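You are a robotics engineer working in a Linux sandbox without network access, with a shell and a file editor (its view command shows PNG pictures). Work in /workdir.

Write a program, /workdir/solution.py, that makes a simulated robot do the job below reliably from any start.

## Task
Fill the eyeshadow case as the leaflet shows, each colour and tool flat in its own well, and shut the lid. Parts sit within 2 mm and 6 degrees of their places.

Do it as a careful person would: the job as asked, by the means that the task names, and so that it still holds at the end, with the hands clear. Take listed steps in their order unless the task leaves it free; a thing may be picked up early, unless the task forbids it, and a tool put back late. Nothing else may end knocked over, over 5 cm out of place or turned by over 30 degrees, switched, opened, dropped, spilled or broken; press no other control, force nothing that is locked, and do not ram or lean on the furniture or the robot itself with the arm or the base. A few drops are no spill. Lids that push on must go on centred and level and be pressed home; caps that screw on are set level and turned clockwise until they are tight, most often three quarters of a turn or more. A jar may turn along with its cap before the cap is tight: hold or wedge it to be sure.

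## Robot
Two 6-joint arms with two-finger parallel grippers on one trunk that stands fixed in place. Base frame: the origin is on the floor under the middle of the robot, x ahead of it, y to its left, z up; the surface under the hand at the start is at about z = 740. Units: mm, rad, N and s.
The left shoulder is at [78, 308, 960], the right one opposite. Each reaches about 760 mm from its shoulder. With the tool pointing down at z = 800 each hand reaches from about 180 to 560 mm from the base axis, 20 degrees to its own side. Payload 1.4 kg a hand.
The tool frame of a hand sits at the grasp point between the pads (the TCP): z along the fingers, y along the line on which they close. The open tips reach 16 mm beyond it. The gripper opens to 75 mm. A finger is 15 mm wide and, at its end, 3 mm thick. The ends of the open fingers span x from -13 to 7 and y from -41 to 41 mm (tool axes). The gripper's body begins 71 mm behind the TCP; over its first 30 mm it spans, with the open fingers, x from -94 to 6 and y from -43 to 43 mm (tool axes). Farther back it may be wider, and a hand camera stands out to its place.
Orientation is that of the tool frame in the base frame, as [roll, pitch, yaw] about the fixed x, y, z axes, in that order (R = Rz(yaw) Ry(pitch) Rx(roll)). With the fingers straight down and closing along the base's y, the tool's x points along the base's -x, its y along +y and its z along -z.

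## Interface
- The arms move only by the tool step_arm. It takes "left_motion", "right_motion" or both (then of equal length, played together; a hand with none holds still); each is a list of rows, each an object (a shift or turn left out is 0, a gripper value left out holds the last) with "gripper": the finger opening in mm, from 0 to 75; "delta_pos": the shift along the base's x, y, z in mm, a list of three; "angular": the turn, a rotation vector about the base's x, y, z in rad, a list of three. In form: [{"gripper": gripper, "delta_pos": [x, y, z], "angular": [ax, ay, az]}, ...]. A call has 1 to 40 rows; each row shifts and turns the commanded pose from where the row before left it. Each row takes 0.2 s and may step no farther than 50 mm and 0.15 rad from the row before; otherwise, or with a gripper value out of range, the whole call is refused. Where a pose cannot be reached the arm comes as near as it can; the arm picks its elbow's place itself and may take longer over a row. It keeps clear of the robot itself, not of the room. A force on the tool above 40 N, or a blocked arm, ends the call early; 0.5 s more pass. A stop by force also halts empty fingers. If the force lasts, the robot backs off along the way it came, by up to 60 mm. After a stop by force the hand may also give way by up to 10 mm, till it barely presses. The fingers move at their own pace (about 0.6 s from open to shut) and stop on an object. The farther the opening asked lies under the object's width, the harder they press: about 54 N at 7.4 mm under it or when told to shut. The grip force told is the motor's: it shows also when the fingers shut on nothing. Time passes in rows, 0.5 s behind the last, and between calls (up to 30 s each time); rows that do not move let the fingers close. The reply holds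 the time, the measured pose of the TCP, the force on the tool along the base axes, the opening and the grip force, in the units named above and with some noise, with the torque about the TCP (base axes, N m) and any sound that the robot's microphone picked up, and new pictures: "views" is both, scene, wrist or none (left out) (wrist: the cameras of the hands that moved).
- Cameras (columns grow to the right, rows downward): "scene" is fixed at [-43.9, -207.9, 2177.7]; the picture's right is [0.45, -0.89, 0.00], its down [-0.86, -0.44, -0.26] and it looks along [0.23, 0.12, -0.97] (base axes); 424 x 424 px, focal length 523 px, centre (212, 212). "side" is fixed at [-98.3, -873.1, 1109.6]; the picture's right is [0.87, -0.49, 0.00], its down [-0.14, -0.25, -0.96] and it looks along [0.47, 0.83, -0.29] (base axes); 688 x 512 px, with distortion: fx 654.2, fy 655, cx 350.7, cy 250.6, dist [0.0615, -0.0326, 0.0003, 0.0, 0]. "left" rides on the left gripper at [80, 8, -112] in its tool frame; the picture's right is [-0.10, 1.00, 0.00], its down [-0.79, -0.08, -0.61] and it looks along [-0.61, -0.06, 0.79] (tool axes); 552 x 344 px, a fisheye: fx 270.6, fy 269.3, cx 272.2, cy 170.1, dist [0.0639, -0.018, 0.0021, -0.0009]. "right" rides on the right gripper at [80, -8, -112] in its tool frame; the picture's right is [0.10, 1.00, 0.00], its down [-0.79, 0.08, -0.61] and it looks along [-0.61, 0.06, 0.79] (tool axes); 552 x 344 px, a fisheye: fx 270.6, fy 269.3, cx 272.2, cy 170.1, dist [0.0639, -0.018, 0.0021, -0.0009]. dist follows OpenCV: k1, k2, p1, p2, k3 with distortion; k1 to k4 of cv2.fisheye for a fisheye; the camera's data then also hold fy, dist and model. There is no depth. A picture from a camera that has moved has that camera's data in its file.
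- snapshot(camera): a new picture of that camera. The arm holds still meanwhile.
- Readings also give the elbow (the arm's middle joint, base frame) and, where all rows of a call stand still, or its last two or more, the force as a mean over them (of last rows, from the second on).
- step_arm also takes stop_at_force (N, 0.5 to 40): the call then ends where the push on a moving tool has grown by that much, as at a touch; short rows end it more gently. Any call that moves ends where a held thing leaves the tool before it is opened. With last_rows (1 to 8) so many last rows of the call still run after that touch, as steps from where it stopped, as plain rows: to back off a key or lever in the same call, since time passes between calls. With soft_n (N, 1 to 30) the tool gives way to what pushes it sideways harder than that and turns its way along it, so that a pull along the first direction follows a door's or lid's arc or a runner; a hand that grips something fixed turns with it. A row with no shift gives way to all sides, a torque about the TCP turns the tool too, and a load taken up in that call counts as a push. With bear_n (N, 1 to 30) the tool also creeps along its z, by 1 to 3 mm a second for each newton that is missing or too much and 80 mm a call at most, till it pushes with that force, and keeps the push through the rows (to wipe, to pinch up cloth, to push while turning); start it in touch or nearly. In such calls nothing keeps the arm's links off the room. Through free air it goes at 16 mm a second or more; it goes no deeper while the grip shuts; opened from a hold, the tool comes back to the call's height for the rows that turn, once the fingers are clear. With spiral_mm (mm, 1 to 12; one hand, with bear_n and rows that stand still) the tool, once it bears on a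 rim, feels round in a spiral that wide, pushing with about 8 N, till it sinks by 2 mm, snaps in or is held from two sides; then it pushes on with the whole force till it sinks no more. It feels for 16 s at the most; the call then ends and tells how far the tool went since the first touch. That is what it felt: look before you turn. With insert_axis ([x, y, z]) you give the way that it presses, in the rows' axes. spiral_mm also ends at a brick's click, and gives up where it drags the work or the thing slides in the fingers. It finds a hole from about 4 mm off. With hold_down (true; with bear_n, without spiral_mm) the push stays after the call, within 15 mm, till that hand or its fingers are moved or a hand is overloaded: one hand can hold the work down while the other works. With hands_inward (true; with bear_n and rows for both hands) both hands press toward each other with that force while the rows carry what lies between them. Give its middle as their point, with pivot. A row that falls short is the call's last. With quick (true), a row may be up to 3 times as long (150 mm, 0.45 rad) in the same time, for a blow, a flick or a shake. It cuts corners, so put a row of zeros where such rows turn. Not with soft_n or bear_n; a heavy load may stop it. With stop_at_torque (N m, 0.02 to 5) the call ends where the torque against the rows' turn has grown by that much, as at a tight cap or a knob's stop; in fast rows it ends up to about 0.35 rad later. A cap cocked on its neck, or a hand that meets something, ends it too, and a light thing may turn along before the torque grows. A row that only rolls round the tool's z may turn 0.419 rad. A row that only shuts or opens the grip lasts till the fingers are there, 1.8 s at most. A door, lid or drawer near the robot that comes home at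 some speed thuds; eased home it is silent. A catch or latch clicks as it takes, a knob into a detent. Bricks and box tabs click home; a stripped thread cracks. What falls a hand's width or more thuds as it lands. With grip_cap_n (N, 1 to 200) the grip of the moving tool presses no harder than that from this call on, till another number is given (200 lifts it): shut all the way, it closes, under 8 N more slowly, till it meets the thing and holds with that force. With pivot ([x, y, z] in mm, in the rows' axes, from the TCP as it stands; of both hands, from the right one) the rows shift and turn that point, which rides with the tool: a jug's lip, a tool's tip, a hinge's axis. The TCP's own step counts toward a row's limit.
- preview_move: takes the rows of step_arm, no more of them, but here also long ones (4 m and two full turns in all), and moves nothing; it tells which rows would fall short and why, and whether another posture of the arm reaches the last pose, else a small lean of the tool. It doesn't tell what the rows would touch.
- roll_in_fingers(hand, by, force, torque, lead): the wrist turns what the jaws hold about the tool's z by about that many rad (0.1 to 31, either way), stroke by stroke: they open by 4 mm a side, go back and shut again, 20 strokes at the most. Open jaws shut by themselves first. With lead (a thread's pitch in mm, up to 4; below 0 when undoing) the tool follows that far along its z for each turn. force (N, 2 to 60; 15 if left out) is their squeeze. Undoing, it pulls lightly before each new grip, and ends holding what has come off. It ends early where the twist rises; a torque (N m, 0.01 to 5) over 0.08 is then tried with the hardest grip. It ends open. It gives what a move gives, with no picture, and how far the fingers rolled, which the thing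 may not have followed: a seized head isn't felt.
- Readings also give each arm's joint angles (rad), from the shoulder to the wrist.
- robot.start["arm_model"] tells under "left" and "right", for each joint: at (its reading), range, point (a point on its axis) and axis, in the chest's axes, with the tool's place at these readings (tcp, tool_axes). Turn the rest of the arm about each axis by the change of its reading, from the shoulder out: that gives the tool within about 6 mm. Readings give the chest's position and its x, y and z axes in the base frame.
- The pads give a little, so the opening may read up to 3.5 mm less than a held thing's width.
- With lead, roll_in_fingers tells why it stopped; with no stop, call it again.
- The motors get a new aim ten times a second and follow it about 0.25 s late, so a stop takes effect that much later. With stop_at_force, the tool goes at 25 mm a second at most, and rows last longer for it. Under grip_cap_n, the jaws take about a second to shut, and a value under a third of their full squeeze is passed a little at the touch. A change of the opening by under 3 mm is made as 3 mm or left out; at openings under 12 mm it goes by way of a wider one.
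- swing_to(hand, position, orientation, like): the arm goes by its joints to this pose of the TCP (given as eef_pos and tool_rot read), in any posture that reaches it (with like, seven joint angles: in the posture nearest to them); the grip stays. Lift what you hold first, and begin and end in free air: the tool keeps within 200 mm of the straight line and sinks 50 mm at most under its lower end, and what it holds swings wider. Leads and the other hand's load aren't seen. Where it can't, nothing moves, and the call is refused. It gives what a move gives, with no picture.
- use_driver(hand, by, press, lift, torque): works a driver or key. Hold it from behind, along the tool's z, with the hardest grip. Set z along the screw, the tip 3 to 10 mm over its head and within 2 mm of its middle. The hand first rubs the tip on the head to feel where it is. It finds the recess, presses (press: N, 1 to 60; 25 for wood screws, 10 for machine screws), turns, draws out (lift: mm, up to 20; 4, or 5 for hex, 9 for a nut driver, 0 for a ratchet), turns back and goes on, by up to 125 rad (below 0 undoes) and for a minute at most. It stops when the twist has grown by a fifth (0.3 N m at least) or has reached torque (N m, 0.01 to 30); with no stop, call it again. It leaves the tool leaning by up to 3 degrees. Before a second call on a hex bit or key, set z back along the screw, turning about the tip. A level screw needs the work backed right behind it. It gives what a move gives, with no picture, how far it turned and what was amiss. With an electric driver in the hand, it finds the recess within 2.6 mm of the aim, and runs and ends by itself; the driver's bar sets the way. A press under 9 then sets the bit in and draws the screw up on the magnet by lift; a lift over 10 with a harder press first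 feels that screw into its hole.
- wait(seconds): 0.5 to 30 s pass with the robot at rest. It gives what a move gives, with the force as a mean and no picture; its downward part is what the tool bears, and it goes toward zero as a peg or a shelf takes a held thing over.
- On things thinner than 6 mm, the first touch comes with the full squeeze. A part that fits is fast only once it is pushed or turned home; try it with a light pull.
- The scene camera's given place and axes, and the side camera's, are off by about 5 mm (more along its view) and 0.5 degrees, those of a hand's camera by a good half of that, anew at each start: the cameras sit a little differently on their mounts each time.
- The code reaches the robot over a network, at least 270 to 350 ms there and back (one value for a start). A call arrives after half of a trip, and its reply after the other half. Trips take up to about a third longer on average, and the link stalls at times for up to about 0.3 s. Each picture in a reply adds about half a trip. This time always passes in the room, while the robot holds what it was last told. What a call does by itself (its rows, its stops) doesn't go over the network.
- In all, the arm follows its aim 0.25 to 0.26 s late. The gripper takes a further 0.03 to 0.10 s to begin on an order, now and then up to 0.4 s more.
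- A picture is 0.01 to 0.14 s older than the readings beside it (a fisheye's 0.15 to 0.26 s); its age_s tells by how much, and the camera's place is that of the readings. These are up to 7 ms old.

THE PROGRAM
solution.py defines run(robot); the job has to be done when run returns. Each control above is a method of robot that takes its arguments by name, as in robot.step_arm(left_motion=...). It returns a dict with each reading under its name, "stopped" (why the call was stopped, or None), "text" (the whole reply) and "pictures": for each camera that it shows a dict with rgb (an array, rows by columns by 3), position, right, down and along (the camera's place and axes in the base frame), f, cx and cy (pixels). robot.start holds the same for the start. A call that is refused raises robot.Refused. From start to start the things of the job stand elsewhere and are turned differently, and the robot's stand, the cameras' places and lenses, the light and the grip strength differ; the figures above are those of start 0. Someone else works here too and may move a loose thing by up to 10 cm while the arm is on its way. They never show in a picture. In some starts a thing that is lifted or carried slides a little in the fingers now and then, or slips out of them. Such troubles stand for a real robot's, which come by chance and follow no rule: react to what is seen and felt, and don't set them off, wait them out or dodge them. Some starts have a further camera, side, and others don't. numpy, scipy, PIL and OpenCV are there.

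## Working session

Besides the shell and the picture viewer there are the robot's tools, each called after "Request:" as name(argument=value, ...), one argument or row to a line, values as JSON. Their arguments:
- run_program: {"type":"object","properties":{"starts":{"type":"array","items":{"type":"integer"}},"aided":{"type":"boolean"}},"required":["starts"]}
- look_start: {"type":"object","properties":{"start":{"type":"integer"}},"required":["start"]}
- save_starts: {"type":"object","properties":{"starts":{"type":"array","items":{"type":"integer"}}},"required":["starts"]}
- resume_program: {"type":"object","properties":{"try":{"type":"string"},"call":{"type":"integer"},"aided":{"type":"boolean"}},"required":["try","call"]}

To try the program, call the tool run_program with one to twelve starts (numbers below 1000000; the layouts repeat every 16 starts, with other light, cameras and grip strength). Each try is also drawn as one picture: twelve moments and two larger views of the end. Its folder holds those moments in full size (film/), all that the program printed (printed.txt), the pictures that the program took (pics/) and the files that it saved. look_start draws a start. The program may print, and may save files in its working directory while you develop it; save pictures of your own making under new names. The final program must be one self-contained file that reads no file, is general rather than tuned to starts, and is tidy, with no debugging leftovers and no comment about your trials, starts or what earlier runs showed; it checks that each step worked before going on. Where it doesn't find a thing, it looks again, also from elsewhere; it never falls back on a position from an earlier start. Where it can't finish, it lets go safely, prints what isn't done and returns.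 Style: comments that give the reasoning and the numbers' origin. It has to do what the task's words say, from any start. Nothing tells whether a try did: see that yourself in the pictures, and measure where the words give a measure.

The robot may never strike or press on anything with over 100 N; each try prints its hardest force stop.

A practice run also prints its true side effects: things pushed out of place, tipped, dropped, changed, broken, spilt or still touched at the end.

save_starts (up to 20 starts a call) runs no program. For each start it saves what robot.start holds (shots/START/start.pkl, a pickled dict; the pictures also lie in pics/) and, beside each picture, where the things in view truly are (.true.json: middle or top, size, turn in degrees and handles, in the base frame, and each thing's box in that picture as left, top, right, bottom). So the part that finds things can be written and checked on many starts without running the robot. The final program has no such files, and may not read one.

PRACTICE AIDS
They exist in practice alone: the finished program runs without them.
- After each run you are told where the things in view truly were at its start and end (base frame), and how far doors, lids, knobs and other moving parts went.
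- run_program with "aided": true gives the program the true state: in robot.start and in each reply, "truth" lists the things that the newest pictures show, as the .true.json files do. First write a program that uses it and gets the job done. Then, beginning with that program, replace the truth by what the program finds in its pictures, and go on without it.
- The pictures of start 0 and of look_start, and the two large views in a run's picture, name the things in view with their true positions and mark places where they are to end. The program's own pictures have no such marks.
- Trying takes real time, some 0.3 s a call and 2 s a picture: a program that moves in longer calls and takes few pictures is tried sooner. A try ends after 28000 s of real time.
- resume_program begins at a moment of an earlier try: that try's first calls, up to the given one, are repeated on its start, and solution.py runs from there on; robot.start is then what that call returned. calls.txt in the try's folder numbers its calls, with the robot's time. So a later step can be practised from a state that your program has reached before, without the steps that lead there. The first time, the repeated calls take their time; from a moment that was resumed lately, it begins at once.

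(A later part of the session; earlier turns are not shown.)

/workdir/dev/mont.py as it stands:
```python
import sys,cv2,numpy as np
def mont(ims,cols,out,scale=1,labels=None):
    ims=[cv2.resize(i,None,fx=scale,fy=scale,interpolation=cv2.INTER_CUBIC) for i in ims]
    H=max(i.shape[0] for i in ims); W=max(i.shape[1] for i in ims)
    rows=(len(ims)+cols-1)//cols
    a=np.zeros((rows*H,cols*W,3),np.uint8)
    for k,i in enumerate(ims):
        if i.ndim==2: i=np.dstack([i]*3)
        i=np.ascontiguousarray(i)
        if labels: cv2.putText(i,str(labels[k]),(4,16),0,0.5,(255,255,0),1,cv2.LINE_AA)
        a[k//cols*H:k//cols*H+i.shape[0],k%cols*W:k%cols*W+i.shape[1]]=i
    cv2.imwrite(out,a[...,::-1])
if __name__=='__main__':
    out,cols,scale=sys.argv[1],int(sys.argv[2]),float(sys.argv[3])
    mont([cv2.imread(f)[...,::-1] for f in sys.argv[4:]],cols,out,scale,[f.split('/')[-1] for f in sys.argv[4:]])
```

```bash
cd /workdir && cat dev/p7_plan.py dev/p8_job.py
```

```text
# ---------------------------------------------------------------- choosing grips and places

def axes_from(y, z):
    return np.c_[np.cross(y, z), y, z]


class Grip:
    """A tool pose that takes a thing, with the thing's width between the fingers and its pose in the tool."""

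    def __init__(self, arm, p, R, width, fit, cost, kind):
        self.arm, self.p, self.R, self.width, self.cost, self.kind = arm, p, R, width, cost, kind
        self.opening = min(width + 15, 75)
        self.hold(fit.p, fit.R, p, R)

    def hold(self, at, axes, p, R):
        self.at, self.axes = (at - p) @ R, R.T @ axes

    def tool(self, at, axes):
        """The tool's pose when the thing has this one."""
        R = axes @ self.axes.T
        return at - R @ self.at, R


def bite(fit, R, width):
    """Where the tool, turned so, gets the most of a pan's side between its pads: the place, and a cost."""
    middle = fit.p - fit.R[:, 2] * PAN_HEIGHT / 2
    down = unit(-UP + R[2, 1] * R[:, 1])
    points = np.concatenate([finger_points(width), finger_points(width + 15)]) @ R.T
    shifts = np.arange(-7, 7.1)[:, None] * np.cross(down, R[:, 1])
    starts = middle - R @ [1, 0, TIP] + shifts
    X = starts[:, None] + points
    # The tips stay 3.5 mm over the bottom of a level pan, so that it can enter its well, 3.8 mm deep.
    floor = np.maximum(ground(X, 2) + 2.5, middle[2] - 1 if fit.flat else -np.inf)
    if fit.flat and fit.floor == WELL_Z:
        floor = ground(X) + 0.3
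    places = starts + np.minimum((X[..., 2] - floor).min(1) / -down[2], 4)[:, None] * down
    x, _, z = np.moveaxis((middle + np.arange(-4, 4.1)[:, None] * fit.R[:, 2] - places[:, None]) @ R, -1, 0)
    depth = np.minimum.reduce([TIP - z, 6.2 - x, 0.74 * (x + 4.3) + 0.67 * (TIP - z)])
    held = np.clip(0.4 + depth / 3, 0, 1).sum(1) - 0.01 * np.abs(x[:, 4] - 1)
    best = held.argmax()
    return places[best], np.inf if held[best] < 1.8 else 0.8 * max(0, 5.5 - held[best]) ** 2


def grips(room, arm, fit):
    """All ways for an arm to take a pan by two opposite sides."""
    shape, normal = fit.shape, fit.R[:, 2]
    spin = arm.bearing(fit.p) - np.arctan2(fit.R[1, 0], fit.R[0, 0]) if shape.round and fit.flat else 0.0
    count = 24 if shape.round else 4
    pitches = [0, 7, 14, 21, 27, 33, 38, 43, 47, 50, -10, -20, -30, -38] if fit.flat else np.arange(-135, 136, 15)
    for k in range(count):
        y = fit.R @ heading(spin + 2 * np.pi * k / count)
        width = 2 * shape.half[k % 2]
        for pitch in pitches:
            R = axes_from(y, turn(-y * rad(pitch)) @ -normal)
            if R[2, 2] > -0.5 or abs(y[2]) > 0.6 or arm.effort(fit.p - R[:, 2] * TIP + 8 * heading(arm.bearing(fit.p) + np.pi), R) == np.inf:
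                continue
            p, cost = bite(fit, R, width)
            cost += arm.effort(p, R)
            if cost < np.inf:
                cost += room.crowding(p, R, width + 15, fit.p, low=True)
            if cost < np.inf:
                yield Grip(arm, p, R, width, fit, cost, (0 if shape.round else k, pitch))


def lowest(shape, at, axes, z):
    """The place `at`, raised or lowered till the thing's lowest point is at height z."""
    return at + UP * (z - shape.hull(at, axes)[:, 2].min())


def entries(room, grip, name):
    """Ways to put a held pan into its well: (cost, the pan's axes there, the way it slides, its tilt on the way)."""
    shape, arm, seat = SHAPE[name], grip.arm, WELL[name]
    if shape.round:
        facing = np.arctan2(*(grip.axes.T @ [0, 1, 0])[1::-1]) - np.pi / 2
        spins = arm.bearing(seat) + rad([0, -20, 20, -45, 45, -70, 70, -90, 90]) - facing
    else:
        spins = (0, np.pi)
    found = []
    for spin in spins:
        axes = turn([0, 0, spin])
        p, R = grip.tool(seat, axes)
        cost = arm.effort(p, R)
        if cost == np.inf or (p + finger_points(grip.width) @ R.T)[:, 2].min() < -2.0:
            continue
        cost += room.crowding(p, R, grip.width + 5, seat, low=True)
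        ahead = unit(np.cross(R[:, 1], UP))
        for sign in (-1, 1):
            if shape.round:
                slide = sign * ahead
                slope = slide * ENTRY_SLOPE
            else:
                slide = np.sign(sign * ahead + 0.5 * unit(np.cross(UP, ahead))) * [1, 1, 0]
                slope = slide * 2.6 / (2 * np.r_[shape.half[::-1], 1])
            tilted = turn(np.cross(UP, slope)) @ axes
            p, R = grip.tool(lowest(shape, seat - 2.5 * slide, tilted, -2), tilted)
            found.append((cost + 0.3 * arm.effort(p, R) + room.crowding(p, R, grip.width, seat, low=True)
                          + 0.3 * (sign > 0), axes, slide, tilted))
    return sorted((f for f in found if f[0] < np.inf), key=lambda f: f[0])


ENTRY_SLOPE = 0.16


def resting_places(room, arms, name, fit):
    """Free spots on the board for a pan, by how well one arm reaches both them and the pan's well."""
    x, y = np.meshgrid(np.arange(-70, 171, 24.0), np.arange(-300, 301, 24.0))
    X = np.stack([x.ravel(), y.ravel(), np.full(x.size, BOARD_Z + PAN_HEIGHT)], 1)
    size = np.linalg.norm(fit.shape.half) if not fit.shape.round else fit.shape.half[0]
    gap = np.minimum(room.gap(X, fit.p), outside(X, -CASE, CASE)) - size
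    far = [np.maximum(np.linalg.norm((X - a.base())[:, :2], axis=1), np.linalg.norm((WELL.get(name, np.zeros(3)) - a.base())[:2])) for a in arms]
    cost = (np.maximum(np.min(far, axis=0) - 470, 0) / 70) ** 2 + np.linalg.norm(X - fit.p, axis=1) / 300 + 3 * np.maximum(0, 1 - gap / 35) ** 2
    return X[gap > 12], cost[gap > 12]


def lay_downs(room, grip, shape, spots, tilts):
    """Ways to set a held pan down on the board with one of these tilts: (cost, its place, its axes)."""
    arm, found = grip.arm, []
    places, costs = spots
    reach = np.linalg.norm((places - arm.base())[:, :2], axis=1)
    normal = grip.axes[:, 2]
    for k in np.argsort(costs + (np.maximum(reach - 490, 0) / 70) ** 2 + (np.maximum(260 - reach, 0) / 40) ** 2)[:4]:
        for tilt in tilts:
            # The pan's normal lies in the plane of the pads; the tool's pitch sets its tilt.
            pitch = wrap(np.arctan2(normal[0], -normal[2]) + tilt)
            if not rad(-42) < pitch < rad(50):
                continue
            for yaw in arm.bearing(places[k]) + rad([0, -45, 45]):
                axes = tool_axes(yaw, pitch) @ grip.axes
                at = lowest(shape, places[k], axes, BOARD_Z)
                p, R = grip.tool(at, axes)
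                drop = max(0, BOARD_Z + 0.5 - (p + finger_points(grip.width) @ R.T)[:, 2].min())
                cost = costs[k] + 0.5 * arm.effort(p, R) + 0.3 * drop + (min(abs(tilt), abs(np.pi / 2 - abs(tilt))) / 0.35) ** 2
                if cost < np.inf:
                    found.append((cost + room.crowding(p + drop * UP, R, grip.width + 12, at, low=True), at + drop * UP, axes))
    return sorted((f for f in found if f[0] < np.inf), key=lambda f: f[0])


# ---------------------------------------------------------------- the job

class Job(Mover):
    def __init__(self, robot):
        super().__init__(robot)
        self.seen = []
        self.done = set()

    # ---- getting to know the place

    def set_up(self):
        for arm in self.arms:
            self.park(arm)
        for _ in range(3):
            p, yaw, leaflet, score = find_station(self.robot.snapshot(camera="scene")["pictures"]["scene"])
            if score > 0.45:
                break
        else:
            raise Stuck("the case is not in the scene camera's picture")
        LOG('station', p, yaw, leaflet, score) #DEV
        for arm in self.arms:
            arm.origin, arm.yaw = p, yaw
        self.room = Room(leaflet, [arm.base() for arm in self.arms])
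        for arm in self.arms:
            self.calibrate(arm)

    def calibrate(self, arm):
        """Learn the arm's and the camera's errors: from the fingers over the light board, then from the case."""
        def from_above(x, y, z, yaw, opening, pitch=0):
            p = np.array([x, y * arm.side, z], float)
            poses = [(p, tool_axes(arm.bearing(p) + yaw * arm.side, rad(a))) for a in range(pitch, 50, 4)]
            pose = min(poses, key=lambda pose: arm.effort(*pose))
            return self.travel(arm, *pose, opening, look=True)

        fingers = [from_above(-30, 250, 110, 0.3, 75), self.grip(arm, 30, look=True)]
        arm.find_fingers(fingers[0])
        cases = []
        for stop in ((0, 70, 130, 0, 45), (-10, 60, 75, 0.8, 45), (0, 40, 70, -0.5, 45), (-10, 110, 65, 1.3, 45),
                     (10, 100, 100, -1.0, 45), (30, 10, 60, 0.2, 45, 24), (20, 130, 50, 0.4, 45)):
            cases.append(from_above(*stop))
            arm.find_case(cases[-1], 40 if len(cases) == 1 else 16)
            arm.calibrate(cases, fingers, (14, 8, 5))
        misfit = arm.calibrate(cases, fingers, (3, 3))
        LOG('calibrated', arm.name, misfit, arm.errors) #DEV
        if misfit > 1.0:
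            raise Stuck(f"the {arm.name} camera does not agree with its arm")
        arm.learnt = arm.errors.copy()
        for view in fingers[:1] + cases[::2]:
            arm.place(view)
            view.board = board_colour(view) if board_colour(view) is not None else view.board
            self.note(view)
        for x, y in ((200, 250), (-70, 280), (-90, 90)):
            self.note(self.look_at(arm, np.array([x, y * arm.side, BOARD_Z]), 270))

    # ---- keeping track of the pans

    def note(self, view, near=None, radius=0.0):
        """Enter the pans in a picture; they replace earlier sights of the same spot."""
        found = find_pans(view, near, radius)
        for fits in found:
            same = [old for old in self.seen if np.linalg.norm(old[0].p - fits[0].p) < 14]
            if near is not None or all(fits[0].doubt < old[0].doubt for old in same):
                self.seen = [old for old in self.seen if all(old is not s for s in same)] + [fits]
        self.forget()
        LOG('note', [(f[0].name, *f[0].p.round().tolist(), round(np.degrees(f[0].tilt)), round(f[0].doubt, 1)) for f in found]) #DEV
        return found

    def forget(self, place=None):
        if place is not None:
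            self.seen = [fits for fits in self.seen if np.linalg.norm((fits[0].p - place)[:2]) > 14]
        best = {}
        for fit in sorted((fits[0] for fits in self.seen), key=lambda f: -f.doubt):
            best[fit.name] = fit
        self.room.loose = [f[0] for f in self.seen if f[0] is best[f[0].name] or f[0].doubt < 3.5]

    def nearer_arm(self, p):
        return min(self.arms, key=lambda arm: np.linalg.norm((p - arm.base())[:2]) - 60 * (arm is self.busy))

    def inspect(self, fits):
        """Look at a pan from near, and from a second side if one picture leaves its pose open. None if it is gone."""
        arm, sights = self.nearer_arm(fits[0].p), []
        arm.errors = arm.learnt.copy()
        for _ in range(3):
            rivals = [f for f in fits if f.cost < fits[0].cost + 12]
            view = self.look_at(arm, fits[0].p, facing=[f.R[:, 2] for f in rivals[:2]], unlike=[s.view.p for s in sights or fits[0].sights])
            place = fits[0].p
            self.forget(place)
            new = [f for f in self.note(view, place, 110) if np.linalg.norm(f[0].p - place) < 16]
            if not new:
                return None
            sights.append(new[0][0].sights[-1])
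            if len(sights) == 1:
                if new[0][0].flat and fits[0].flat and new[0][0].name == fits[0].name:
                    return new[0][0]
                fits = new[0]
                continue
            joint = [rest(f.shape, sights, f.p, f.R) for f in new[0] + [f for f in fits if f.shape is new[0][0].shape]]
            fits = sorted((named(f) for f in joint if f), key=lambda f: f.cost) or new[0]
            if fits[0].support > 0.7:
                self.forget(place)
                self.seen.append(fits[:1])
                self.forget()
                return fits[0]
            fits, sights = new[0], sights[-1:]
        return fits[0]

    def find(self, name):
        for _ in range(6):
            spots = sorted((fits for fits in self.seen if fits[0].name == name), key=lambda fits: fits[0].doubt)
            if not spots:
                break
            fit = self.inspect(spots[0])
            if fit and fit.name == name:
                return fit
        raise Stuck(f"the {name} pan is not to be seen")

    def seated(self, fit, name):
        """In its well the pan has 0.9 mm of play; on the rim it would be 2 mm higher or more, or tilted."""
        off = fit.p - WELL[name]
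        square = fit.shape.round or abs(fit.R[0, 0]) < 0.07
        return fit.name == name and fit.flat and fit.floor == WELL_Z and np.linalg.norm(off[:2]) < 1.8 and abs(off[2]) < 1.3 and square

    # ---- moving one pan

    def plan(self, fit, name):
        """The best grip, and whether it leads to the well or first to a spot on the board."""
        spots = resting_places(self.room, self.arms, name, fit)
        tilts = rad([0, 15, -15, 30, -30, 45, -45])
        best = (np.inf, None, False)
        for arm in self.arms:
            after = {}
            for grip in sorted(grips(self.room, arm, fit), key=lambda g: g.cost):
                cost = grip.cost + 0.7 * (arm is not self.busy)
                if cost > best[0]:
                    break
                if grip.kind not in after:
                    ways = entries(self.room, grip, name) if fit.flat else []
                    aside = lay_downs(self.room, grip, fit.shape, spots, tilts[:1] if fit.flat else tilts)
                    after[grip.kind] = min((ways[0][0] if ways else np.inf, True), (aside[0][0] + 3.5 if aside else np.inf, False))
                if cost + after[grip.kind][0] < best[0]:
                    best = (cost + after[grip.kind][0], grip, after[grip.kind][1])
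        if best[1] is None:
            raise Stuck(f"no hand can take the {name} pan")
        LOG('plan', name, best[0], best[1].arm.name, best[1].kind, best[1].cost, best[2]) #DEV
        return best[1], best[2]

    def take(self, grip, fit):
        """Close the fingers on a pan and lift it. False if it has moved away, or is not held."""
        arm, shape = grip.arm, fit.shape
        arm.errors = arm.learnt.copy()
        back = unit(UP - grip.R[:, 2])
        view = self.travel(arm, grip.p + 22 * back, grip.R, grip.opening, look=True, but=fit.p)
        now = follow(view, shape, fit.p, fit.R, (7, 3.5, 2.5), np.array([4, 4, 2, 6, 6, 10]))
        if now is None:
            LOG('gone') #DEV
            self.forget(fit.p)
            self.note(view, fit.p, 130)
            return False
        # The last picture counts most: it shares the arm's small errors with the grip itself.
        now = Fit(shape, now.sights, fit.p, fit.R, np.array([5, 5, 1.0, 1.5, 1.5, 5]) if fit.flat else np.array([3, 3, 1.5, 3, 3, 3]), give=0.07)
        axes = now.R if not shape.round else turn(np.cross(fit.R[:, 2], now.R[:, 2])) @ fit.R
        axes = levelled(axes) if fit.flat else axes
        p, R = grip.tool(now.p, axes)
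        LOG('take', fit.p, now.p - fit.p, np.degrees(turn_of(axes @ fit.R.T)), now.support) #DEV
        self.glide(arm, p + 7 * back, R)
        self.creep(arm, p + 4 * UP, R, 1.5, 2)
        self.creep(arm, p, R)
        grip.hold(now.p, axes, *arm.pose())
        view = self.grip(arm, grip.width - SQUEEZE, look=True)
        LOG('closed', arm.width, arm.squeeze, p - arm.pose()[0]) #DEV
        self.forget(fit.p)
        if not self.holding(grip):
            self.grip(arm, grip.opening)
            self.glide(arm, p + 25 * back, R)
            self.note(self.look_at(arm, fit.p), fit.p, 110)
            return False
        grip.hold(now.p, axes, *arm.pose())
        self.feel(grip, shape, view, 1.0)
        self.glide(arm, p + 25 * back, R)
        return True

    def holding(self, grip):
        return grip.width - 4.2 < grip.arm.width < grip.width + 2.5 and grip.arm.squeeze > 4

    def feel(self, grip, shape, view, spread):
        """Measure how the pan sits in the fingers. The pads centre it and square it to themselves."""
        normal = unit(grip.axes[:, 2] * [1, 0, 1])
        long = unit(np.cross(np.cross(normal, grip.axes[:, 0]), normal))
        if not shape.round:
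            long = np.array([0, np.sign(long[1]), 0]) if abs(long[1]) > 0.7 else unit(long * [1, 0, 1])
        p, R = grip.arm.pose()
        at, axes = p + R @ (grip.at * [1, 0, 1]), R @ np.c_[long, np.cross(normal, long), normal]
        fit = follow(view, shape, at, axes, (7, 3.5, 2.5), np.array([3, 3, 2, 8, 8, 4]))
        if fit is None:
            LOG('not felt') #DEV
            return False
        fit = Fit(shape, fit.sights, at, axes, np.array([3, 3, spread, 8, 8, 3]), give=0.07)
        grip.hold(fit.p, fit.R, p, R)
        LOG('held', grip.at, grip.axes[:, 2], 'moved', fit.p - at, np.degrees(turn_of(fit.R @ axes.T)), 'grow', fit.grow, fit.support) #DEV
        return True

    def press_through(self, arm, poses, rows=4):
        """Slow moves in touch with something: friction is allowed for, but nothing is learnt from the lag."""
        aims, last, aim = [], arm.q, arm.aim
        for pose in poses:
            goal = arm.nearest(*pose)
            lead = arm.lead(goal - last)
            lead = np.where(np.abs(goal - last) > 0.002, lead, aim - last)
            aims += list(np.linspace(aim, goal + lead, rows + 1)[1:])
            last, aim = goal, aims[-1]
        self.send(arm, aims, still=1, learn=False)

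    def insert(self, grip, name):
        """Dip the low edge of the tilted pan into the well, slide it to the wall, and lay it level."""
        arm, shape, seat = grip.arm, SHAPE[name], WELL[name]
        for attempt in range(3):
            ways = entries(self.room, grip, name)
            if not ways:
                return False
            _, axes, slide, tilted = ways[min(attempt, len(ways) - 1)]
            short = seat - 2.5 * slide
            if attempt == 0:
                self.travel(arm, *grip.tool(lowest(shape, short, tilted, 20), tilted), but=seat)
            else:
                self.glide(arm, *grip.tool(lowest(shape, short, tilted, 14), tilted))
            view = self.glide(arm, *grip.tool(lowest(shape, short, tilted, 8), tilted), look=True)
            if not self.holding(grip):
                return False
            arm.trim(view)
            LOG('trim', arm.pose()[0] - arm.pose(errors=arm.learnt)[0]) #DEV
            if not self.feel(grip, shape, view, 1.0):
                return False
            self.creep(arm, *grip.tool(lowest(shape, short, tilted, 3), tilted), 1.0, 4)
            self.press_through(arm, [grip.tool(lowest(shape, short, tilted, -4), tilted)])
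            SHOW(self, grip, 'dip', seat, slide) #DEV
            self.press_through(arm, [grip.tool(lowest(shape, seat + 1.5 * slide, tilted, -6), tilted)])
            SHOW(self, grip, 'slide', seat, slide) #DEV
            self.press_through(arm, [grip.tool(seat + 1.0 * slide - 3 * UP, axes)])
            SHOW(self, grip, 'level', seat, slide) #DEV
            view = self.snap(arm)
            arm.trim(view)
            self.feel(grip, shape, view, 1.0)
            SHOW(self, grip, 'seen', seat, slide) #DEV
            p, R = arm.pose()
            bottom = shape.hull(p + R @ grip.at, R @ grip.axes)[len(shape.corners):, 2]
            if bottom.mean() < -1.6 and bottom.max() < 0.3:
                break
        p, R = arm.pose()
        self.grip(arm, grip.width + 5)
        self.glide(arm, p + 25 * UP, R)
        return True

    def put_down(self, grip, fit, name):
        arm = grip.arm
        ways = lay_downs(self.room, grip, fit.shape, resting_places(self.room, self.arms, name, fit), rad([0, 15, -15, 30, -30, 45, -45]))
        if not ways:
            raise Stuck(f"no room to set the {name} pan down")
        _, at, axes = ways[0]
        p, R = grip.tool(at, axes)
        LOG('put down', at, axes[:, 2]) #DEV
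        self.travel(arm, p + 20 * UP, R)
        self.glide(arm, p + 4 * UP, R)
        self.creep(arm, p, R, 1.5, 3)
        self.grip(arm, grip.width + 10)
        self.glide(arm, p + 30 * unit(UP - R[:, 2]), R)
        return at

    def fill(self, name):
        for _ in range(7):
            fit = self.find(name)
            LOG('found', name, fit.p, fit.R[:, 2], fit.floor, fit.flat, 'off', fit.p - WELL[name], fit.doubt, fit.sights[-1].colour / fit.sights[-1].view.board) #DEV
            if self.seated(fit, name):
                return
            grip, direct = self.plan(fit, name)
            if not self.take(grip, fit):
                continue
            if direct and self.insert(grip, name):
                place = WELL[name]
            elif self.holding(grip):
                place = self.put_down(grip, fit, name)
            else:
                place = grip.arm.pose()[0] * [1, 1, 0]
            view = self.look_at(grip.arm, place, opening=45)
            grip.arm.trim(view)
            for fits in self.note(view, place, 40):
                LOG('after', fits[0].name, fits[0].p - WELL[name], fits[0].floor, fits[0].flat, fits[0].tilt, [(f.floor, f.flat, round(f.cost)) for f in fits]) #DEV
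                if self.seated(fits[0], name):
                    return
        raise Stuck(f"the {name} pan does not go into its well")

    def do(self):
        self.set_up()
        for name in WELL:
            try:
                self.fill(name)
                self.done.add(name)
                LOG('DONE', name) #DEV
            except Stuck as why:
                print(why)
        if self.busy:
            self.park(self.busy)


SQUEEZE = 6.0


def run(robot):
    Job(robot).do()
```

```bash
cd /workdir && cat dev/devtail.py dev/build.py dev/lib.py dev/e_mix.py; cat tr.py
```

```text
# ---- development recorder
import pickle as _pk, traceback as _tb, time as _tm
np.set_printoptions(suppress=True,precision=2,linewidth=250)
_S=dict(n=0,t=0,views=[],f=None,truth={})
def _fmt(a):
    if isinstance(a,(float,np.floating)): return f'{a:.2f}'
    if isinstance(a,(list,tuple)): return '('+' '.join(_fmt(x) for x in a)+')'
    return str(a)
def LOG(*a):
    if _S['f']: _S['f'].write(f"{_S['n']} {_S['t']:.0f} "+' '.join(_fmt(x) for x in a)+'\n'); _S['f'].flush()
def SHOW(job,grip,tag,seat,slide):
    p,R=grip.arm.pose(); d=p+R@grip.at-seat; n=R@grip.axes[:,2]; u=unit(slide); v=np.cross(UP,u)
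    LOG(' ',tag,np.array([d@u,d@v,d[2]]),'tilt',np.degrees([n@u,n@v]).round(1),'lag',((grip.arm.aim-grip.arm.q)*1e3).round(),'tips',(p+finger_points(grip.width)@R.T)[:,2].min(),'F',_S.get(grip.arm.name+'F'))
class _Rec:
    def __init__(s,r): s._r=r; s.start=r.start; s.Refused=r.Refused
    def __getattr__(s,k):
        f=getattr(s._r,k)
        def g(**kw):
            r=f(**kw); _S['n']+=1; _S['t']=r.get('time_s',_S['t'])
            for h in HANDS:
                if h+'_contact_force' in r: _S[h+'F']=np.round(r[h+'_contact_force'])
            for t in r.get('truth') or []: _S['truth'][t['name']]=t
            odd=[l for l in r['text'].split('\n') if l.strip() and not l.startswith(('left_','right_','chest','time_s','left joints allow','right joints allow','stops so far','truth'))]
            if odd and k!='snapshot': LOG('TEXT',[l[:260] for l in odd])
            return r
        return g
_view=Arm.view
def _v(self,pic):
    v=_view(self,pic); v.call=_S['n']; v.hand=self.name; _S['views'].append(dict(call=_S['n'],hand=self.name,q=v.q,width=v.width,errors=self.errors.copy(),learnt=self.learnt.copy(),board=v.board,meta={k:x for k,x in pic.items() if k!='rgb'})); return v
Arm.view=_v
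_init=Mover.__init__
def _i(self,robot): _init(self,robot); _S['job']=self
Mover.__init__=_i
_run=run
def run(robot):
    _S['f']=open('log.txt','w'); t=_tm.process_time()
    try: (globals().get('experiment') or _run)(_Rec(robot))
    except Exception: LOG(_tb.format_exc()); print(_tb.format_exc()[-500:])
    LOG('END cpu',_tm.process_time()-t)
    j=_S['job']; st={k:v for k,v in robot.start.items() if k!='pictures'}
    _pk.dump(dict(start=st,views=_S['views'],origin=j.arms[0].origin,yaw=j.arms[0].yaw,leaflet=j.room.leaflet if j.room else None,learnt={a.name:a.learnt for a in j.arms},truth=_S['truth']),open('rec.pkl','wb'))
def which(robot):
    "layout number, dev only"
    import sys; sys.path.insert(0,'/workdir')
    best=(1e9,-1)
    for s in range(16):
        st=_pk.load(open(f'/workdir/shots/{s}/start.pkl','rb'))
        best=min(best,(np.abs(np.array(st['left_eef_pos'])-robot.start['left_eef_pos']).sum()+np.abs(np.array(st['right_eef_pos'])-robot.start['right_eef_pos']).sum(),s))
    return best[1]
def station_only(j,hands,survey=False):
    for arm in j.arms: j.park(arm)
    p,yaw,leaflet,score=find_station(j.robot.snapshot(camera="scene")["pictures"]["scene"])
    for arm in j.arms: arm.origin,arm.yaw=p,yaw
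    j.room=Room(leaflet,[arm.base() for arm in j.arms])
    for k in hands: j.calibrate(j.arms[k])
import glob,sys,re,os
os.chdir(os.path.dirname(os.path.abspath(__file__)))
src=''.join(open(f).read() for f in sorted(glob.glob('p[0-9]_*.py')))
if 'final' in sys.argv: src=''.join(l for l in src.splitlines(True) if '#DEV' not in l)
else: src+=open('devtail.py').read()+''.join(open(f).read() for f in sys.argv[1:])
compile(src,'s','exec'); open('../solution.py','w').write(src); print(len(src.splitlines()),'lines')
import glob,os,pickle,sys,time
HERE=os.path.dirname(os.path.abspath(__file__))
SRC=''.join(open(f).read() for f in sorted(glob.glob(HERE+'/p[0-9]_*.py')))
SRC+=open(HERE+'/devtail.py').read()
open('/tmp/sol.py','w').write(SRC)
exec(compile(SRC,'/tmp/sol.py','exec'))
from mont import mont
np.set_printoptions(suppress=True,precision=2,linewidth=220)
def gam(rgb,s=1,g=.65): return cv2.resize((255*(np.clip(rgb,0,255)/255)**g).astype('u1'),None,fx=s,fy=s,interpolation=cv2.INTER_CUBIC)
def dots(im,uv,s=1,c=(0,255,0),r=1):
    for q in np.reshape(uv,(-1,2)):
        if np.abs(q).max()<5000: cv2.circle(im,tuple(np.round((q+.5)*s-.5).astype(int).tolist()),r,c,-1)
    return im
def loadviews():
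    O=pickle.load(open(HERE+'/views.pkl','rb')); out={}
    for k,(o,e,V) in O.items():
        out[k]=[]
        for d in V:
            v=View.__new__(View); v.__dict__.update(d); v.rgb=v.rgb.astype('f4'); v.grey=v.rgb.mean(2); out[k].append(v)
    return out
def ortho(V,z,x0,x1,y0,y1,res):
    X,Y=np.meshgrid(np.arange(x1,x0,-res),np.arange(y1,y0,-res),indexing='ij'); P=np.stack([X,Y,X*0+z],-1); im=np.zeros(P.shape,'f4'); best=np.full(X.shape,1e9)
    for v in V:
        uv=v.pixel(P); d=np.linalg.norm(P-v.p,axis=-1)**2/(v.p[2]-z); ok=v.shows(uv,8)&(d<best)&(np.linalg.norm(uv-v.c,axis=-1)<290); im[ok]=v.sample(v.rgb,uv)[ok]; best[ok]=d[ok]
    return im
def grid(im,x1,y1,res,step=50,c=(255,0,0)):
    for x in range(int(x1//step*step),int(x1-im.shape[0]*res),-step):
        cv2.putText(im,str(x),(2,int((x1-x)/res)-2),0,.4,c)
        for y in range(int(y1//step*step),int(y1-im.shape[1]*res),-step): cv2.drawMarker(im,(int(round((y1-y)/res)),int(round((x1-x)/res))),c,0,7)
    for y in range(int(y1//step*step),int(y1-im.shape[1]*res),-step): cv2.putText(im,str(y),(int((y1-y)/res),12),0,.4,c)
    return im
def loadrun(d):
    """views of a run by call, with arms"""
    from PIL import Image
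    d='/workdir/runs/'+d; r=pickle.load(open(d+'/rec.pkl','rb'))
    arms={h:Arm(h,r['start']) for h in HANDS}
    fs=sorted([f for f in os.listdir(d+'/pics') if f.endswith(('left.png','right.png')) and not f.startswith('000')],key=lambda f:int(f.split('_')[0]))
    assert len(fs)==len(r['views']),(len(fs),len(r['views']))
    for a in arms.values(): a.origin,a.yaw=r['origin'],r['yaw']; a.learnt=r['learnt'][a.name]; a.errors=a.learnt.copy()
    idx={v['call']:(v,f) for v,f in zip(r['views'],fs)}
    def get(call,learnt=True):
        v,f=idx[call]; a=arms[v['hand']]; a.errors=a.learnt.copy() if learnt else v['errors'].copy()
        a.q=v['q']; a.width=v['width']; a.board=v['board']
        w=View(dict(v['meta'],rgb=np.array(Image.open(d+'/pics/'+f).convert('RGB')))); w.q,w.width,w.board,w.call=v['q'],v['width'],v['board'],call
        a.place(w); return a,w
    return r,get,list(idx)
def well_dots():
    out=[]
    for n,w in WELL.items():
        if SHAPE[n].round: out+=[w*[1,1,0]+14.43*heading(a) for a in np.arange(24)*np.pi/12]
        else: out+=[w*[1,1,0]+[x,y,0] for x in (-14.85,14.85) for y in np.linspace(-25.5,25.5,9)]+[w*[1,1,0]+[x,y,0] for y in (-25.5,25.5) for x in np.linspace(-14.85,14.85,7)]
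    return np.array(out)

def e_servo(robot):
    m=Mover(robot); arm=m.arms[1]; rng=np.random.default_rng(which(robot)); out=[]
    q=arm.chain.inverse(np.array([rng.uniform(330,480),-150,800.]),tool_axes(0.3))[0]
    m.send(arm,arm.paced([q],40),still=3)
    js=[3,4,5]; q0=arm.motors.copy()
    for k in range(100):
        var=k%5; goal=q0+rng.uniform(-.006,.006,6); F=np.array([0,0,0,.008,.006,.006])
        def A(d):
            a=arm.aim.copy(); a[js]=(goal+d*np.ones(6))[js]; return a
        if var==0: aims=[A(-F-.02),A(-F-.02),A(F),A(F)]
        if var==1: aims=[A(-F-.02),A(-.013),A(F*.5-.006),A(F),A(F)]
        if var==2: aims=[A(.035),A(-.028),A(.022),A(-.016),A(.011),A(-.006),A(0)]
        if var==3: aims=[A(-F-.02),A(F)]
        if var==4: aims=[A(F+.02),A(F+.02),A(-F),A(-F)]
        q1=arm.motors.copy()
        m.send(arm,aims,learn=False); out.append((var,goal,q1,arm.motors.copy()))
    # finger jolt
    jol=[]
    for k in range(12):
        g=q0+rng.uniform(-.02,.02,6); m.send(arm,arm.paced([g],10),still=1); q1=arm.motors.copy()
        if k%2: m.send(arm,[arm.motors],learn=False)
        q2=arm.motors.copy(); lag=arm.aim-q2; arm.opening=[21,33][k//2%2] if arm.opening not in (21,33) else 54-arm.opening; m.send(arm,still=2,learn=False); jol.append((k%2,q1,q2,arm.motors.copy(),lag))
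    _pk.dump((out,jol),open('steps.pkl','wb'))
def e_tools(robot):
    j=Job(robot); station_only(j,[1]); arm=j.arms[1]
    for x in (80,128,176):
        T=np.array([x,-235,5.])
        for yaw,pitch in ((0,0),(1.5,0),(0.6,0.2)):
            for pt in (pitch,pitch+.3,pitch+.6):
                R=tool_axes(yaw,pt); p=T-R@unit([-.42,0,1])*175-R@arm.mount()[0]
                if arm.effort(p,R)<5 and j.room.crowding(p,R,75)<3:
                    j.travel(arm,p,R,75,look=True); break
    j.park(arm)
def lid_pose(arm,phi,rho,a,b,lagroll):
    e=np.array([-np.cos(phi),0,np.sin(phi)]); n=np.array([np.sin(phi),0,np.cos(phi)])
    z=unit([a,-arm.side,-b]); ph=np.pi/2+(phi-np.pi/2)*lagroll
    m=np.array([np.sin(ph),0,np.cos(ph)]); y=unit(m-(m@z)*z)
    R=axes_from(y,z)
    if axes_from(unit(np.array([1.,0,0])-z[0]*z),z)[2,0]>0: R=axes_from(-y,z)
    return HINGE+rho*e+[0,arm.side*(CASE[1]-4),0],R
def e_lid(robot):
    j=Job(robot); station_only(j,[0]); arm,eye=j.arms
    # the right camera watches from the side
    R=tool_axes(1.0,0.55); q=eye.nearest(np.array([0,-230,110.]),R); j.send(eye,eye.paced([q],40))
    j.room.lid_open=False
    rho=110
    P=[lid_pose(arm,rad(f),rho,.35+.2*f/150,.95-.55*f/150,.75) for f in range(150,-1,-10)]
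    LOG([round(arm.effort(*p),1) for p in P])
    p,R=P[0]
    j.room.lid_open=True
    j.travel(arm,p-R[:,2]*45,R,50,look=True)
    j.glide(arm,p,R,look=True)
    for k in range(3,14,2):
        qs=[arm.nearest(*x) for x in P[max(k-3,1):k+1][-3 if k==3 else -2:]]
        j.send(arm,arm.paced(qs,15),still=1,look=True); LOG(150-10*k,arm.pose()[0]-P[k][0],_S['leftF'])
        j.snap(eye)
    p,R=arm.pose()
    j.glide(arm,p+[0,45,-3],R,speed=4,look=True); j.snap(eye)
    j.room.lid_open=False
    j.look_at(arm,np.array([-70,60,5.]),170)
    j.look_at(arm,np.array([-20,130,5.]),170)
def experiment(robot):
    s=which(robot); LOG('layout',s)
    (e_servo if s in (0,3,4) else e_tools if s in (1,9,6) else e_lid)(robot)
import json,glob
def truth(s):
    T={}
    for f in glob.glob(f'/workdir/shots/{s}/pics/*.true.json'):
        for t in json.load(open(f))['things']: T[t['name']]=t
    return T
```

View /workdir/start0/pics/000_side.png

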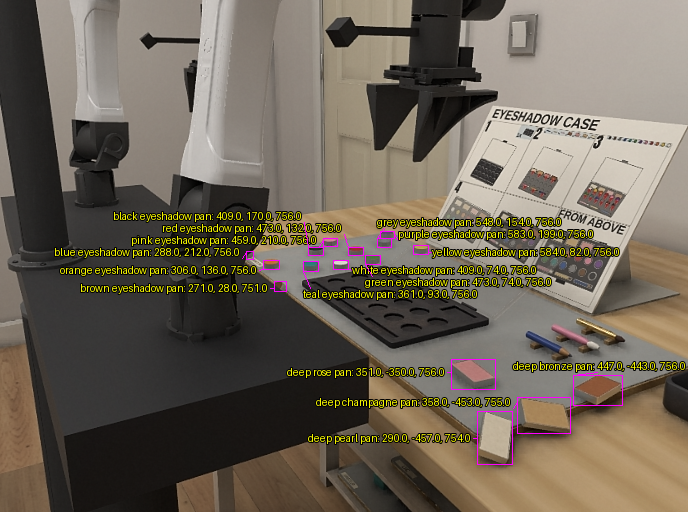

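```bash
cd /workdir && ls runs/009_start1 runs/006_start0 && cat runs/006_start0/log.txt | cut -c1-220 | sed -n 1,70p; cat shots/0/pics/000_scene.true.json | head -c 1500
```

```text
runs/006_start0:
calls.txt
film
film.png
log.txt
pics
printed.txt
rec.pkl
solution.py

runs/009_start1:
calls.txt
film
film.png
log.txt
pics
printed.txt
rec.pkl
solution.py
3 6 station [ 386.  -112.   759.6] 0.00 ([250.  48.   0.] -0.01) 0.95
13 46 calibrated left 0.39 [10.71  4.15  1.27  1.01  0.13  0.6  -1.92  3.22  3.66 -0.48 -0.56 -0.44  0.02 -0.48  0.75  0.1   0.37 -0.09]
13 46 note ((white 17.00 187.00 1.00 0 1.60) (orange -84.00 248.00 1.00 0 1.90) (green 80.00 186.00 1.00 0 2.10) (brown -121.00 142.00 -4.00 68 2.40) (teal -30.00 205.00 1.00 0 2.00) (red 75.00 244.00 6.00 85 2.70) (blac
13 46 note ((purple 192.00 310.00 1.00 0 2.30) (rose -39.00 -238.00 1.00 0 2.70) (green 83.00 185.00 1.00 0 1.60) (pearl 255.00 -132.00 1.00 98 3.80) (grey 156.00 264.00 1.00 0 3.00) (champagne 288.00 290.00 4.00 50 4.30
13 46 note ()
13 46 note ((champagne 218.00 131.00 2.00 31 3.00) (grey -26.00 113.00 12.00 49 4.60) (champagne -226.00 207.00 -0.00 24 5.60) (champagne -236.00 69.00 5.00 91 4.90) (black 367.00 -126.00 -2.00 22 5.50) (champagne -271.0
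13 46 note ((black 19.00 281.00 1.00 0 2.20) (purple 190.00 308.00 1.00 0 2.20) (teal -29.00 204.00 1.00 0 2.50) (red 82.00 242.00 1.00 0 2.10) (green 82.00 185.00 1.00 0 2.00) (pink 64.00 314.00 5.00 104 2.50) (white 18
14 55 note ((yellow 191.00 195.00 1.00 0 2.10) (purple 191.00 310.00 1.00 0 1.50) (green 83.00 187.00 1.00 0 1.70) (grey 157.00 266.00 1.00 0 3.00) (metal 327.00 -51.00 3.00 64 5.20) (metal 337.00 -50.00 -0.00 58 5.40))
15 60 note ((blue -104.00 324.00 1.00 0 1.90) (white 15.00 188.00 1.00 0 1.70) (pink 64.00 321.00 1.00 0 1.90) (green 78.00 187.00 1.00 0 1.90) (orange -86.00 249.00 1.00 0 2.70) (brown -124.00 142.00 -4.00 37 2.40))
16 64 note ((pink 65.00 319.00 1.00 0 1.80) (teal -30.00 205.00 1.00 0 2.10) (white 16.00 186.00 1.00 0 1.50) (black 17.00 281.00 1.00 0 2.80) (red 80.00 243.00 1.00 0 2.80) (green 80.00 185.00 1.00 0 2.00) (brown -122.0
27 107 calibrated right 0.28 [-6.07  8.85  0.35  1.85  0.51  1.08  1.17 -5.54 -6.69 -0.92 -0.82 -0.41  0.86  2.15 -0.86 -0.13 -0.19 -0.12]
27 107 note ((pearl -100.00 -349.00 -1.00 22 1.70) (champagne -33.00 -344.00 1.00 34 2.20) (bronze 56.00 -333.00 1.00 0 2.80) (metal 33.00 42.00 25.00 112 4.50) (white 290.00 -75.00 -11.00 0 5.00) (grey -37.00 -114.00 12
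27 107 note ((white 19.00 183.00 1.00 0 2.50) (metal -66.00 -80.00 18.00 74 3.00) (brown -122.00 138.00 -4.00 37 2.70) (pearl 236.00 -152.00 8.00 79 4.40) (bronze 57.00 -333.00 1.00 0 4.20) (black 68.00 105.00 12.00 42 5
27 107 note ((pearl 263.00 -128.00 -5.00 94 3.80) (champagne -193.00 295.00 -8.00 6 4.10) (pearl 251.00 15.00 7.00 74 3.50) (champagne -159.00 28.00 -5.00 92 4.10) (white 340.00 -4.00 -4.00 77 4.40) (pearl 254.00 -10.00 
27 107 note ((metal -58.00 -26.00 25.00 90 4.70) (pearl 428.00 16.00 -5.00 12 3.70) (pearl 245.00 -93.00 3.00 58 6.20) (rose 427.00 -67.00 -6.00 10 5.70))
27 107 note ((grey -33.00 -106.00 7.00 6 3.50) (grey -34.00 -67.00 9.00 0 3.60) (champagne 221.00 257.00 3.00 98 5.00) (rose -40.00 -241.00 1.00 1 2.50) (bronze 56.00 -333.00 1.00 0 3.20) (grey 4.00 -69.00 12.00 57 4.60)
28 117 note ((champagne 395.00 -87.00 -3.00 16 3.70) (champagne 396.00 -5.00 -3.00 19 4.10) (pearl 256.00 134.00 10.00 72 4.70) (pearl 401.00 38.00 -5.00 17 3.80) (pearl 256.00 -127.00 2.00 87 4.50) (rose 399.00 -45.00 -
29 121 note ((pearl -100.00 -349.00 -1.00 23 1.80) (bronze 55.00 -333.00 1.00 0 2.40) (rose -41.00 -241.00 2.00 0 2.00) (pearl 255.00 -46.00 -2.00 26 4.00) (champagne -45.00 -335.00 22.00 83 4.50))
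30 126 note ((rose -38.00 -241.00 1.00 0 1.90) (brown -121.00 137.00 -4.00 37 2.70) (bronze 58.00 -334.00 1.00 0 3.30) (metal 86.00 8.00 8.00 14 4.70))
31 131 note ((rose -41.00 -241.00 1.00 0 1.50) (pearl -101.00 -349.00 -1.00 21 1.20) (champagne -35.00 -345.00 0.00 32 3.20))
32 134 note ((pearl -102.00 -349.00 -2.00 21 1.30) (champagne -38.00 -346.00 1.00 33 2.40))
32 134 found pearl [-101.93 -348.46   -1.74] [ 0.   -0.36  0.93] -19.60 False off [-157.13 -443.64   -6.94] 1.20 [1.4  1.33 1.21]
32 134 plan pearl 5.24 right (0 15) 0.19 False
33 139 take [-101.93 -348.46   -1.74] [ 0.49  1.06 -1.61] [0.73 0.85 0.27] 0.98
35 143 creep 1 [-0.45  1.19 -0.14] [ 0.51  0.56 -0.31]
39 148 creep 4 [ 0.31  0.18 -0.13] [-0.07 -0.03  0.34]
41 151 closed 48.10 32.40 [ 0.8  -0.18 -0.33]
41 151 held [-1.5  -0.1   9.67] [-0.24  0.01 -0.97] moved [ 0.35 -0.54  0.05] [-0.86 -0.15  0.08] grow 0.00 0.91
42 153 put down [   2.   -180.      7.15] [0.47 0.03 0.88]
47 163 creep 2 [ 0.46  1.19 -0.06] [ 0.32  0.04 -0.18]
51 171 note ((pearl -5.00 -181.00 2.00 0 3.50))
51 171 after pearl [ -60.33 -276.34   -3.22] -7.60 True 0.00 ((-7.60 True 18))
52 175 note ((pearl -6.00 -181.00 1.00 0 1.40) (rose -40.00 -240.00 1.00 0 1.50))
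52 175 found pearl [  -5.64 -181.      1.12] [ 0. -0.  1.] -7.60 True off [ -60.84 -276.18   -4.08] 1.39 [1.57 1.49 1.36]
52 175 plan pearl 0.70 right (3 0) 0.38 True
53 182 take [  -5.64 -181.      1.12] [ 0.02 -0.99  0.01] [-0.13 -0.07  0.22] 0.62
55 185 creep 1 [-1.43  0.02  0.42] [0.03 0.25 0.06]
57 188 creep 2 [-0.74 -0.08  0.24] [-0.03  0.15  0.02]
59 191 closed 27.00 31.60 [-0.26 -0.19  0.32]
59 191 held [2.18 0.71 9.12] [-0.01 -0.01 -1.  ] moved [-0.65 -1.04  1.1 ] [-0.65  0.47  0.48] grow 0.05 0.53
62 200 trim [-2.84 -0.99 -2.12]
62 200 held [2.51 0.4  8.53] [-0.02 -0.   -1.  ] moved [-0.38  0.45  0.53] [ 0.3   0.39 -0.26] grow 0.02 0.90
64 203 creep 2 [0.3  0.15 0.75] [ 0.02  0.24 -0.16]
65 205   dip [-3.36 -0.94  9.56] tilt [5.9 1.8] lag [ -5.  19.   5. -35.  -6.  -3.] tips 6.01 F [-5. -3.  1.]
66 206   slide [-2.41 -0.96  8.12] tilt [5.9 2. ] lag [ 16.  22.  24. -29.  -4.  17.] tips 4.62 F [-3. -4.  5.]
67 208   level [-0.48 -1.49  7.34] tilt [0.2 0.8] lag [ -4.  38. -17.   5.  -8.  -4.] tips 4.90 F [-10.  -7.   3.]
68 210 held [2.44 0.08 7.67] [-0.1  -0.01 -0.99] moved [0.05 0.07 0.87] [0.46 4.89 0.43] grow 0.04 0.93
68 210   seen [-0.83 -1.81  8.94] tilt [-3.5 -2.5] lag [ -4.  36. -12.   2.  -7.  -4.] tips 5.62 F [-6. -3.  2.]
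68 210 put down [   2.   -180.      6.38] [ 0.21 -0.    0.98]
71 216 creep 1 [ 0.71 -0.05 -0.78] [ 0.18 -0.18  0.18]
75 224 note ((pearl 4.00 -181.00 2.00 0 3.80))
75 224 after pearl [ -51.49 -275.89   -3.29] -7.60 True 0.01 ((-7.60 True 19) (-7.60 True 23))
76 228 note ((black 306.00 89.00 5.00 98 4.50))
77 236 note ((champagne 229.00 -84.00 4.00 41 3.60))
78 241 note ((bronze 57.00 -334.00 1.00 0 3.30) (champagne -33.00 -346.00 1.00 34 1.90))
79 246 note ((bronze 55.00 -334.00 1.00 0 2.20))
80 250 note ((yellow 198.00 194.00 1.00 0 2.00) (pearl 258.00 90.00 2.00 49 3.40) (pearl 231.00 151.00 3.00 38 5.10) (pearl 233.00 150.00 14.00 30 5.10))
81 258 note ()
82 264 note ()
84 274 note ((blue -106.00 324.00 1.00 0 1.70))
86 281 note ((champagne -34.00 -344.00 1.00 33 1.70) (pearl 3.00 -180.00 1.00 0 2.70) (rose -40.00 -240.00 1.00 0 3.00))
86 281 found rose [ -39.64 -240.42    1.06] [0. 0. 1.] -7.60 True off [ -94.84 -208.69   -4.14] 2.97 [1.56 1.09 1.11]
86 281 plan rose 0.44 right (1 0) 0.39 True
87 286 take [ -39.64 -240.42    1.06] [-0.27 -0.2  -0.6 ] [ 0.   -0.1  -0.09] 0.84
90 291 creep 1 [-1.65 -0.13  0.14] [-0.03 -0.13 -0.15]
93 295 creep 3 [-0.23  0.37  0.1 ] [-0.02 -0.05 -0.23]
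95 298 closed 27.00 32.10 [0.18 0.52 0.15]
95 298 held [1.34 0.07 9.97] [-0.02  0.01 -1.  ] moved [-0.16 -0.87  0.43] [-1.05 -0.56  0.19] grow 0.02 0.90
98 307 trim [-0.66 -0.58 -1.06]
98 307 held [ 1.83 -0.1   9.75] [ 0. -0. -1.] moved [-0.51 -0.1   0.16] [ 0.19 -1.03 -0.19] grow 0.01 0.87
{"time_s": 0.0, "things": [{"name": "white eyeshadow pan", "centre": [409.0, 74.0, 756.0], "size": [27.0, 27.0, 9.0], "yaw": -85.0, "tilt": 0, "foot_top_z": [752.0, 761.0], "box": [191, 157, 201, 167]}, {"name": "yellow eyeshadow pan", "centre": [584.0, 82.0, 756.0], "size": [27.0, 27.0, 9.0], "yaw": 83.0, "tilt": 0, "foot_top_z": [752.0, 761.0], "box": [216, 106, 225, 116]}, {"name": "orange eyeshadow pan", "centre": [306.0, 136.0, 756.0], "size": [27.0, 27.0, 9.0], "yaw": -116.0, "tilt": 0, "foot_top_z": [752.0, 761.0], "box": [155, 178, 164, 188]}, {"name": "red eyeshadow pan", "centre": [473.0, 132.0, 756.0], "size": [27.0, 27.0, 9.0], "yaw": -11.0, "tilt": 0, "foot_top_z": [752.0, 761.0], "box": [184, 130, 193, 140]}, {"name": "pink eyeshadow pan", "centre": [459.0, 210.0, 756.0], "size": [27.0, 27.0, 9.0], "yaw": -121.0, "tilt": 0, "foot_top_z": [752.0, 761.0], "box": [158, 123, 167, 132]}, {"name": "purple eyeshadow pan", "centre": [583.0, 199.0, 756.0], "size": [27.0, 27.0, 9.0], "yaw": 98.0, "tilt": 0, "foot_top_z": [752.0, 761.0], "box": [181, 90, 190, 99]}, {"name": "green eyeshadow pan", "centre": [473.0, 74.0, 756.0], "size": [27.0, 27.0, 9.0], "yaw": 26.0, "tilt": 0, "foot_top_z": [752.0, 761.0], "box": [201, 138, 211, 148]}, {"name": "teal eyeshadow pan", "centre": [361.0, 93.0, 756.0], "size": [27.0, 27.0, 9.0], "yaw": 172.0, "tilt": 0, "foot_top_z": [752.0, 761.0], "box": [177, 168, 187, 178]}, {"name": "blue eyeshadow pan", "centre": [288.0, 212.0, 756.0], "
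```

```bash
cd /workdir && grep -h -E "TEXT|STOPPED" runs/00[6-9]*/log.txt | sed 's/^[0-9]* [0-9]* //' | sed 's/[0-9.-]\+/N/g' | sort | uniq -c | sort -rn | head -12 | cut -c1-600; cat dev/t_plan.py; python3 - <<'E'
import pickle
st=pickle.load(open('/workdir/shots/0/start.pkl','rb'))
print(st['arm_model']['left']['range'])
print(st['text'][:1200])
E
```

```text
      6 TEXT None | (left joints allow a turn about the tool's z of: [N, N] the left tool went since the first touch: [N, N, N])
      6 TEXT None | (left joints allow a turn about the tool's z of: [N, N] the left tool went since the first touch: [N, N, N] stops so far: N, the hardest at N N)
      4 TEXT None | (right joints allow a turn about the tool's z of: [N, N] the right tool went since the first touch: [N, N, N])
      1 STOPPED stopped in row N (right hand): the force on the tool passed its limit at N N (the readings are from after the stop); the commanded pose is now the measured one
from lib import *
import json
sys.path.insert(0,'..')
from tr import truth
class FakeRobot: pass
for s in map(int,sys.argv[1:]):
    S=pickle.load(open(f'../shots/{s}/start.pkl','rb')); r=FakeRobot(); r.start=S; j=Job(r)
    p,yaw,leaf,sc=find_station(S['pictures']['scene'])
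    for a in j.arms: a.origin=p
    j.room=Room(leaf,[a.base() for a in j.arms]); T=truth(s); F={}
    for n,t in T.items():
        n=n.replace(' eyeshadow pan','').replace('deep ','').replace(' pan',''); c=np.array(t['centre'])-p; c[2]+=.5
        if t['tilt']>3: continue
        f=Fit.__new__(Fit); f.shape=SHAPE[n]; f.R=turn([0,0,rad(t['yaw'])]); f.p=c+4.5*UP; f.flat=True; f.floor=f.p[2]-9; f.name=n; F[n]=f
    j.room.loose=list(F.values()); out=[]
    for n,f in F.items():
        t=time.time()
        try: g,d=j.plan(f,n); out.append(f"{n}:{g.arm.name[0]}{g.kind[1]}{'' if d else '*'}({g.cost:.1f},{time.time()-t:.1f}s)")
        except Stuck as e: out.append(n+':NONE')
    print(s,' '.join(out))
[[-2.58309, 3.01942], [-1.53589, 2.05949], [0.0, 0.0], [0.03491, 3.05433], [-1.53589, 1.53589], [0.03491, 3.10669], [-2.05949, 2.05949]]
time_s: 0.0
left_eef_pos: [286.5, 426.9, 1001.8]
left_tool_rot: [3.122, -0.011, -3.138]
left_contact_force: [0.3, 0.1, 0.9]
left_moment: [-0.02, 0.0, -0.03]
left_grip_width: 75.0
left_grip_force: 0.2
left_joint angles: [-0.428, 0.105, 0.0, 1.63, 1.407, 1.593, -0.424]
left_elbow: [103.0, 320.1, 1222.9]
right_eef_pos: [329.8, -220.7, 1005.4]
right_tool_rot: [-3.14, 0.014, -3.14]
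right_contact_force: [-0.2, -0.1, -0.2]
right_moment: [-0.02, -0.04, 0.0]
right_grip_width: 75.0
right_grip_force: 0.1
right_joint angles: [0.25, 0.19, 0.0, 1.513, 1.426, 1.576, 0.248]
right_elbow: [128.1, -283.0, 1219.0]
chest position: [-0.0, -0.2, 960.1]
chest axes: [[1.0, 0.0, 0.0], [0.0, 1.0, 0.0], [0.0, 0.0, 1.0]]
```

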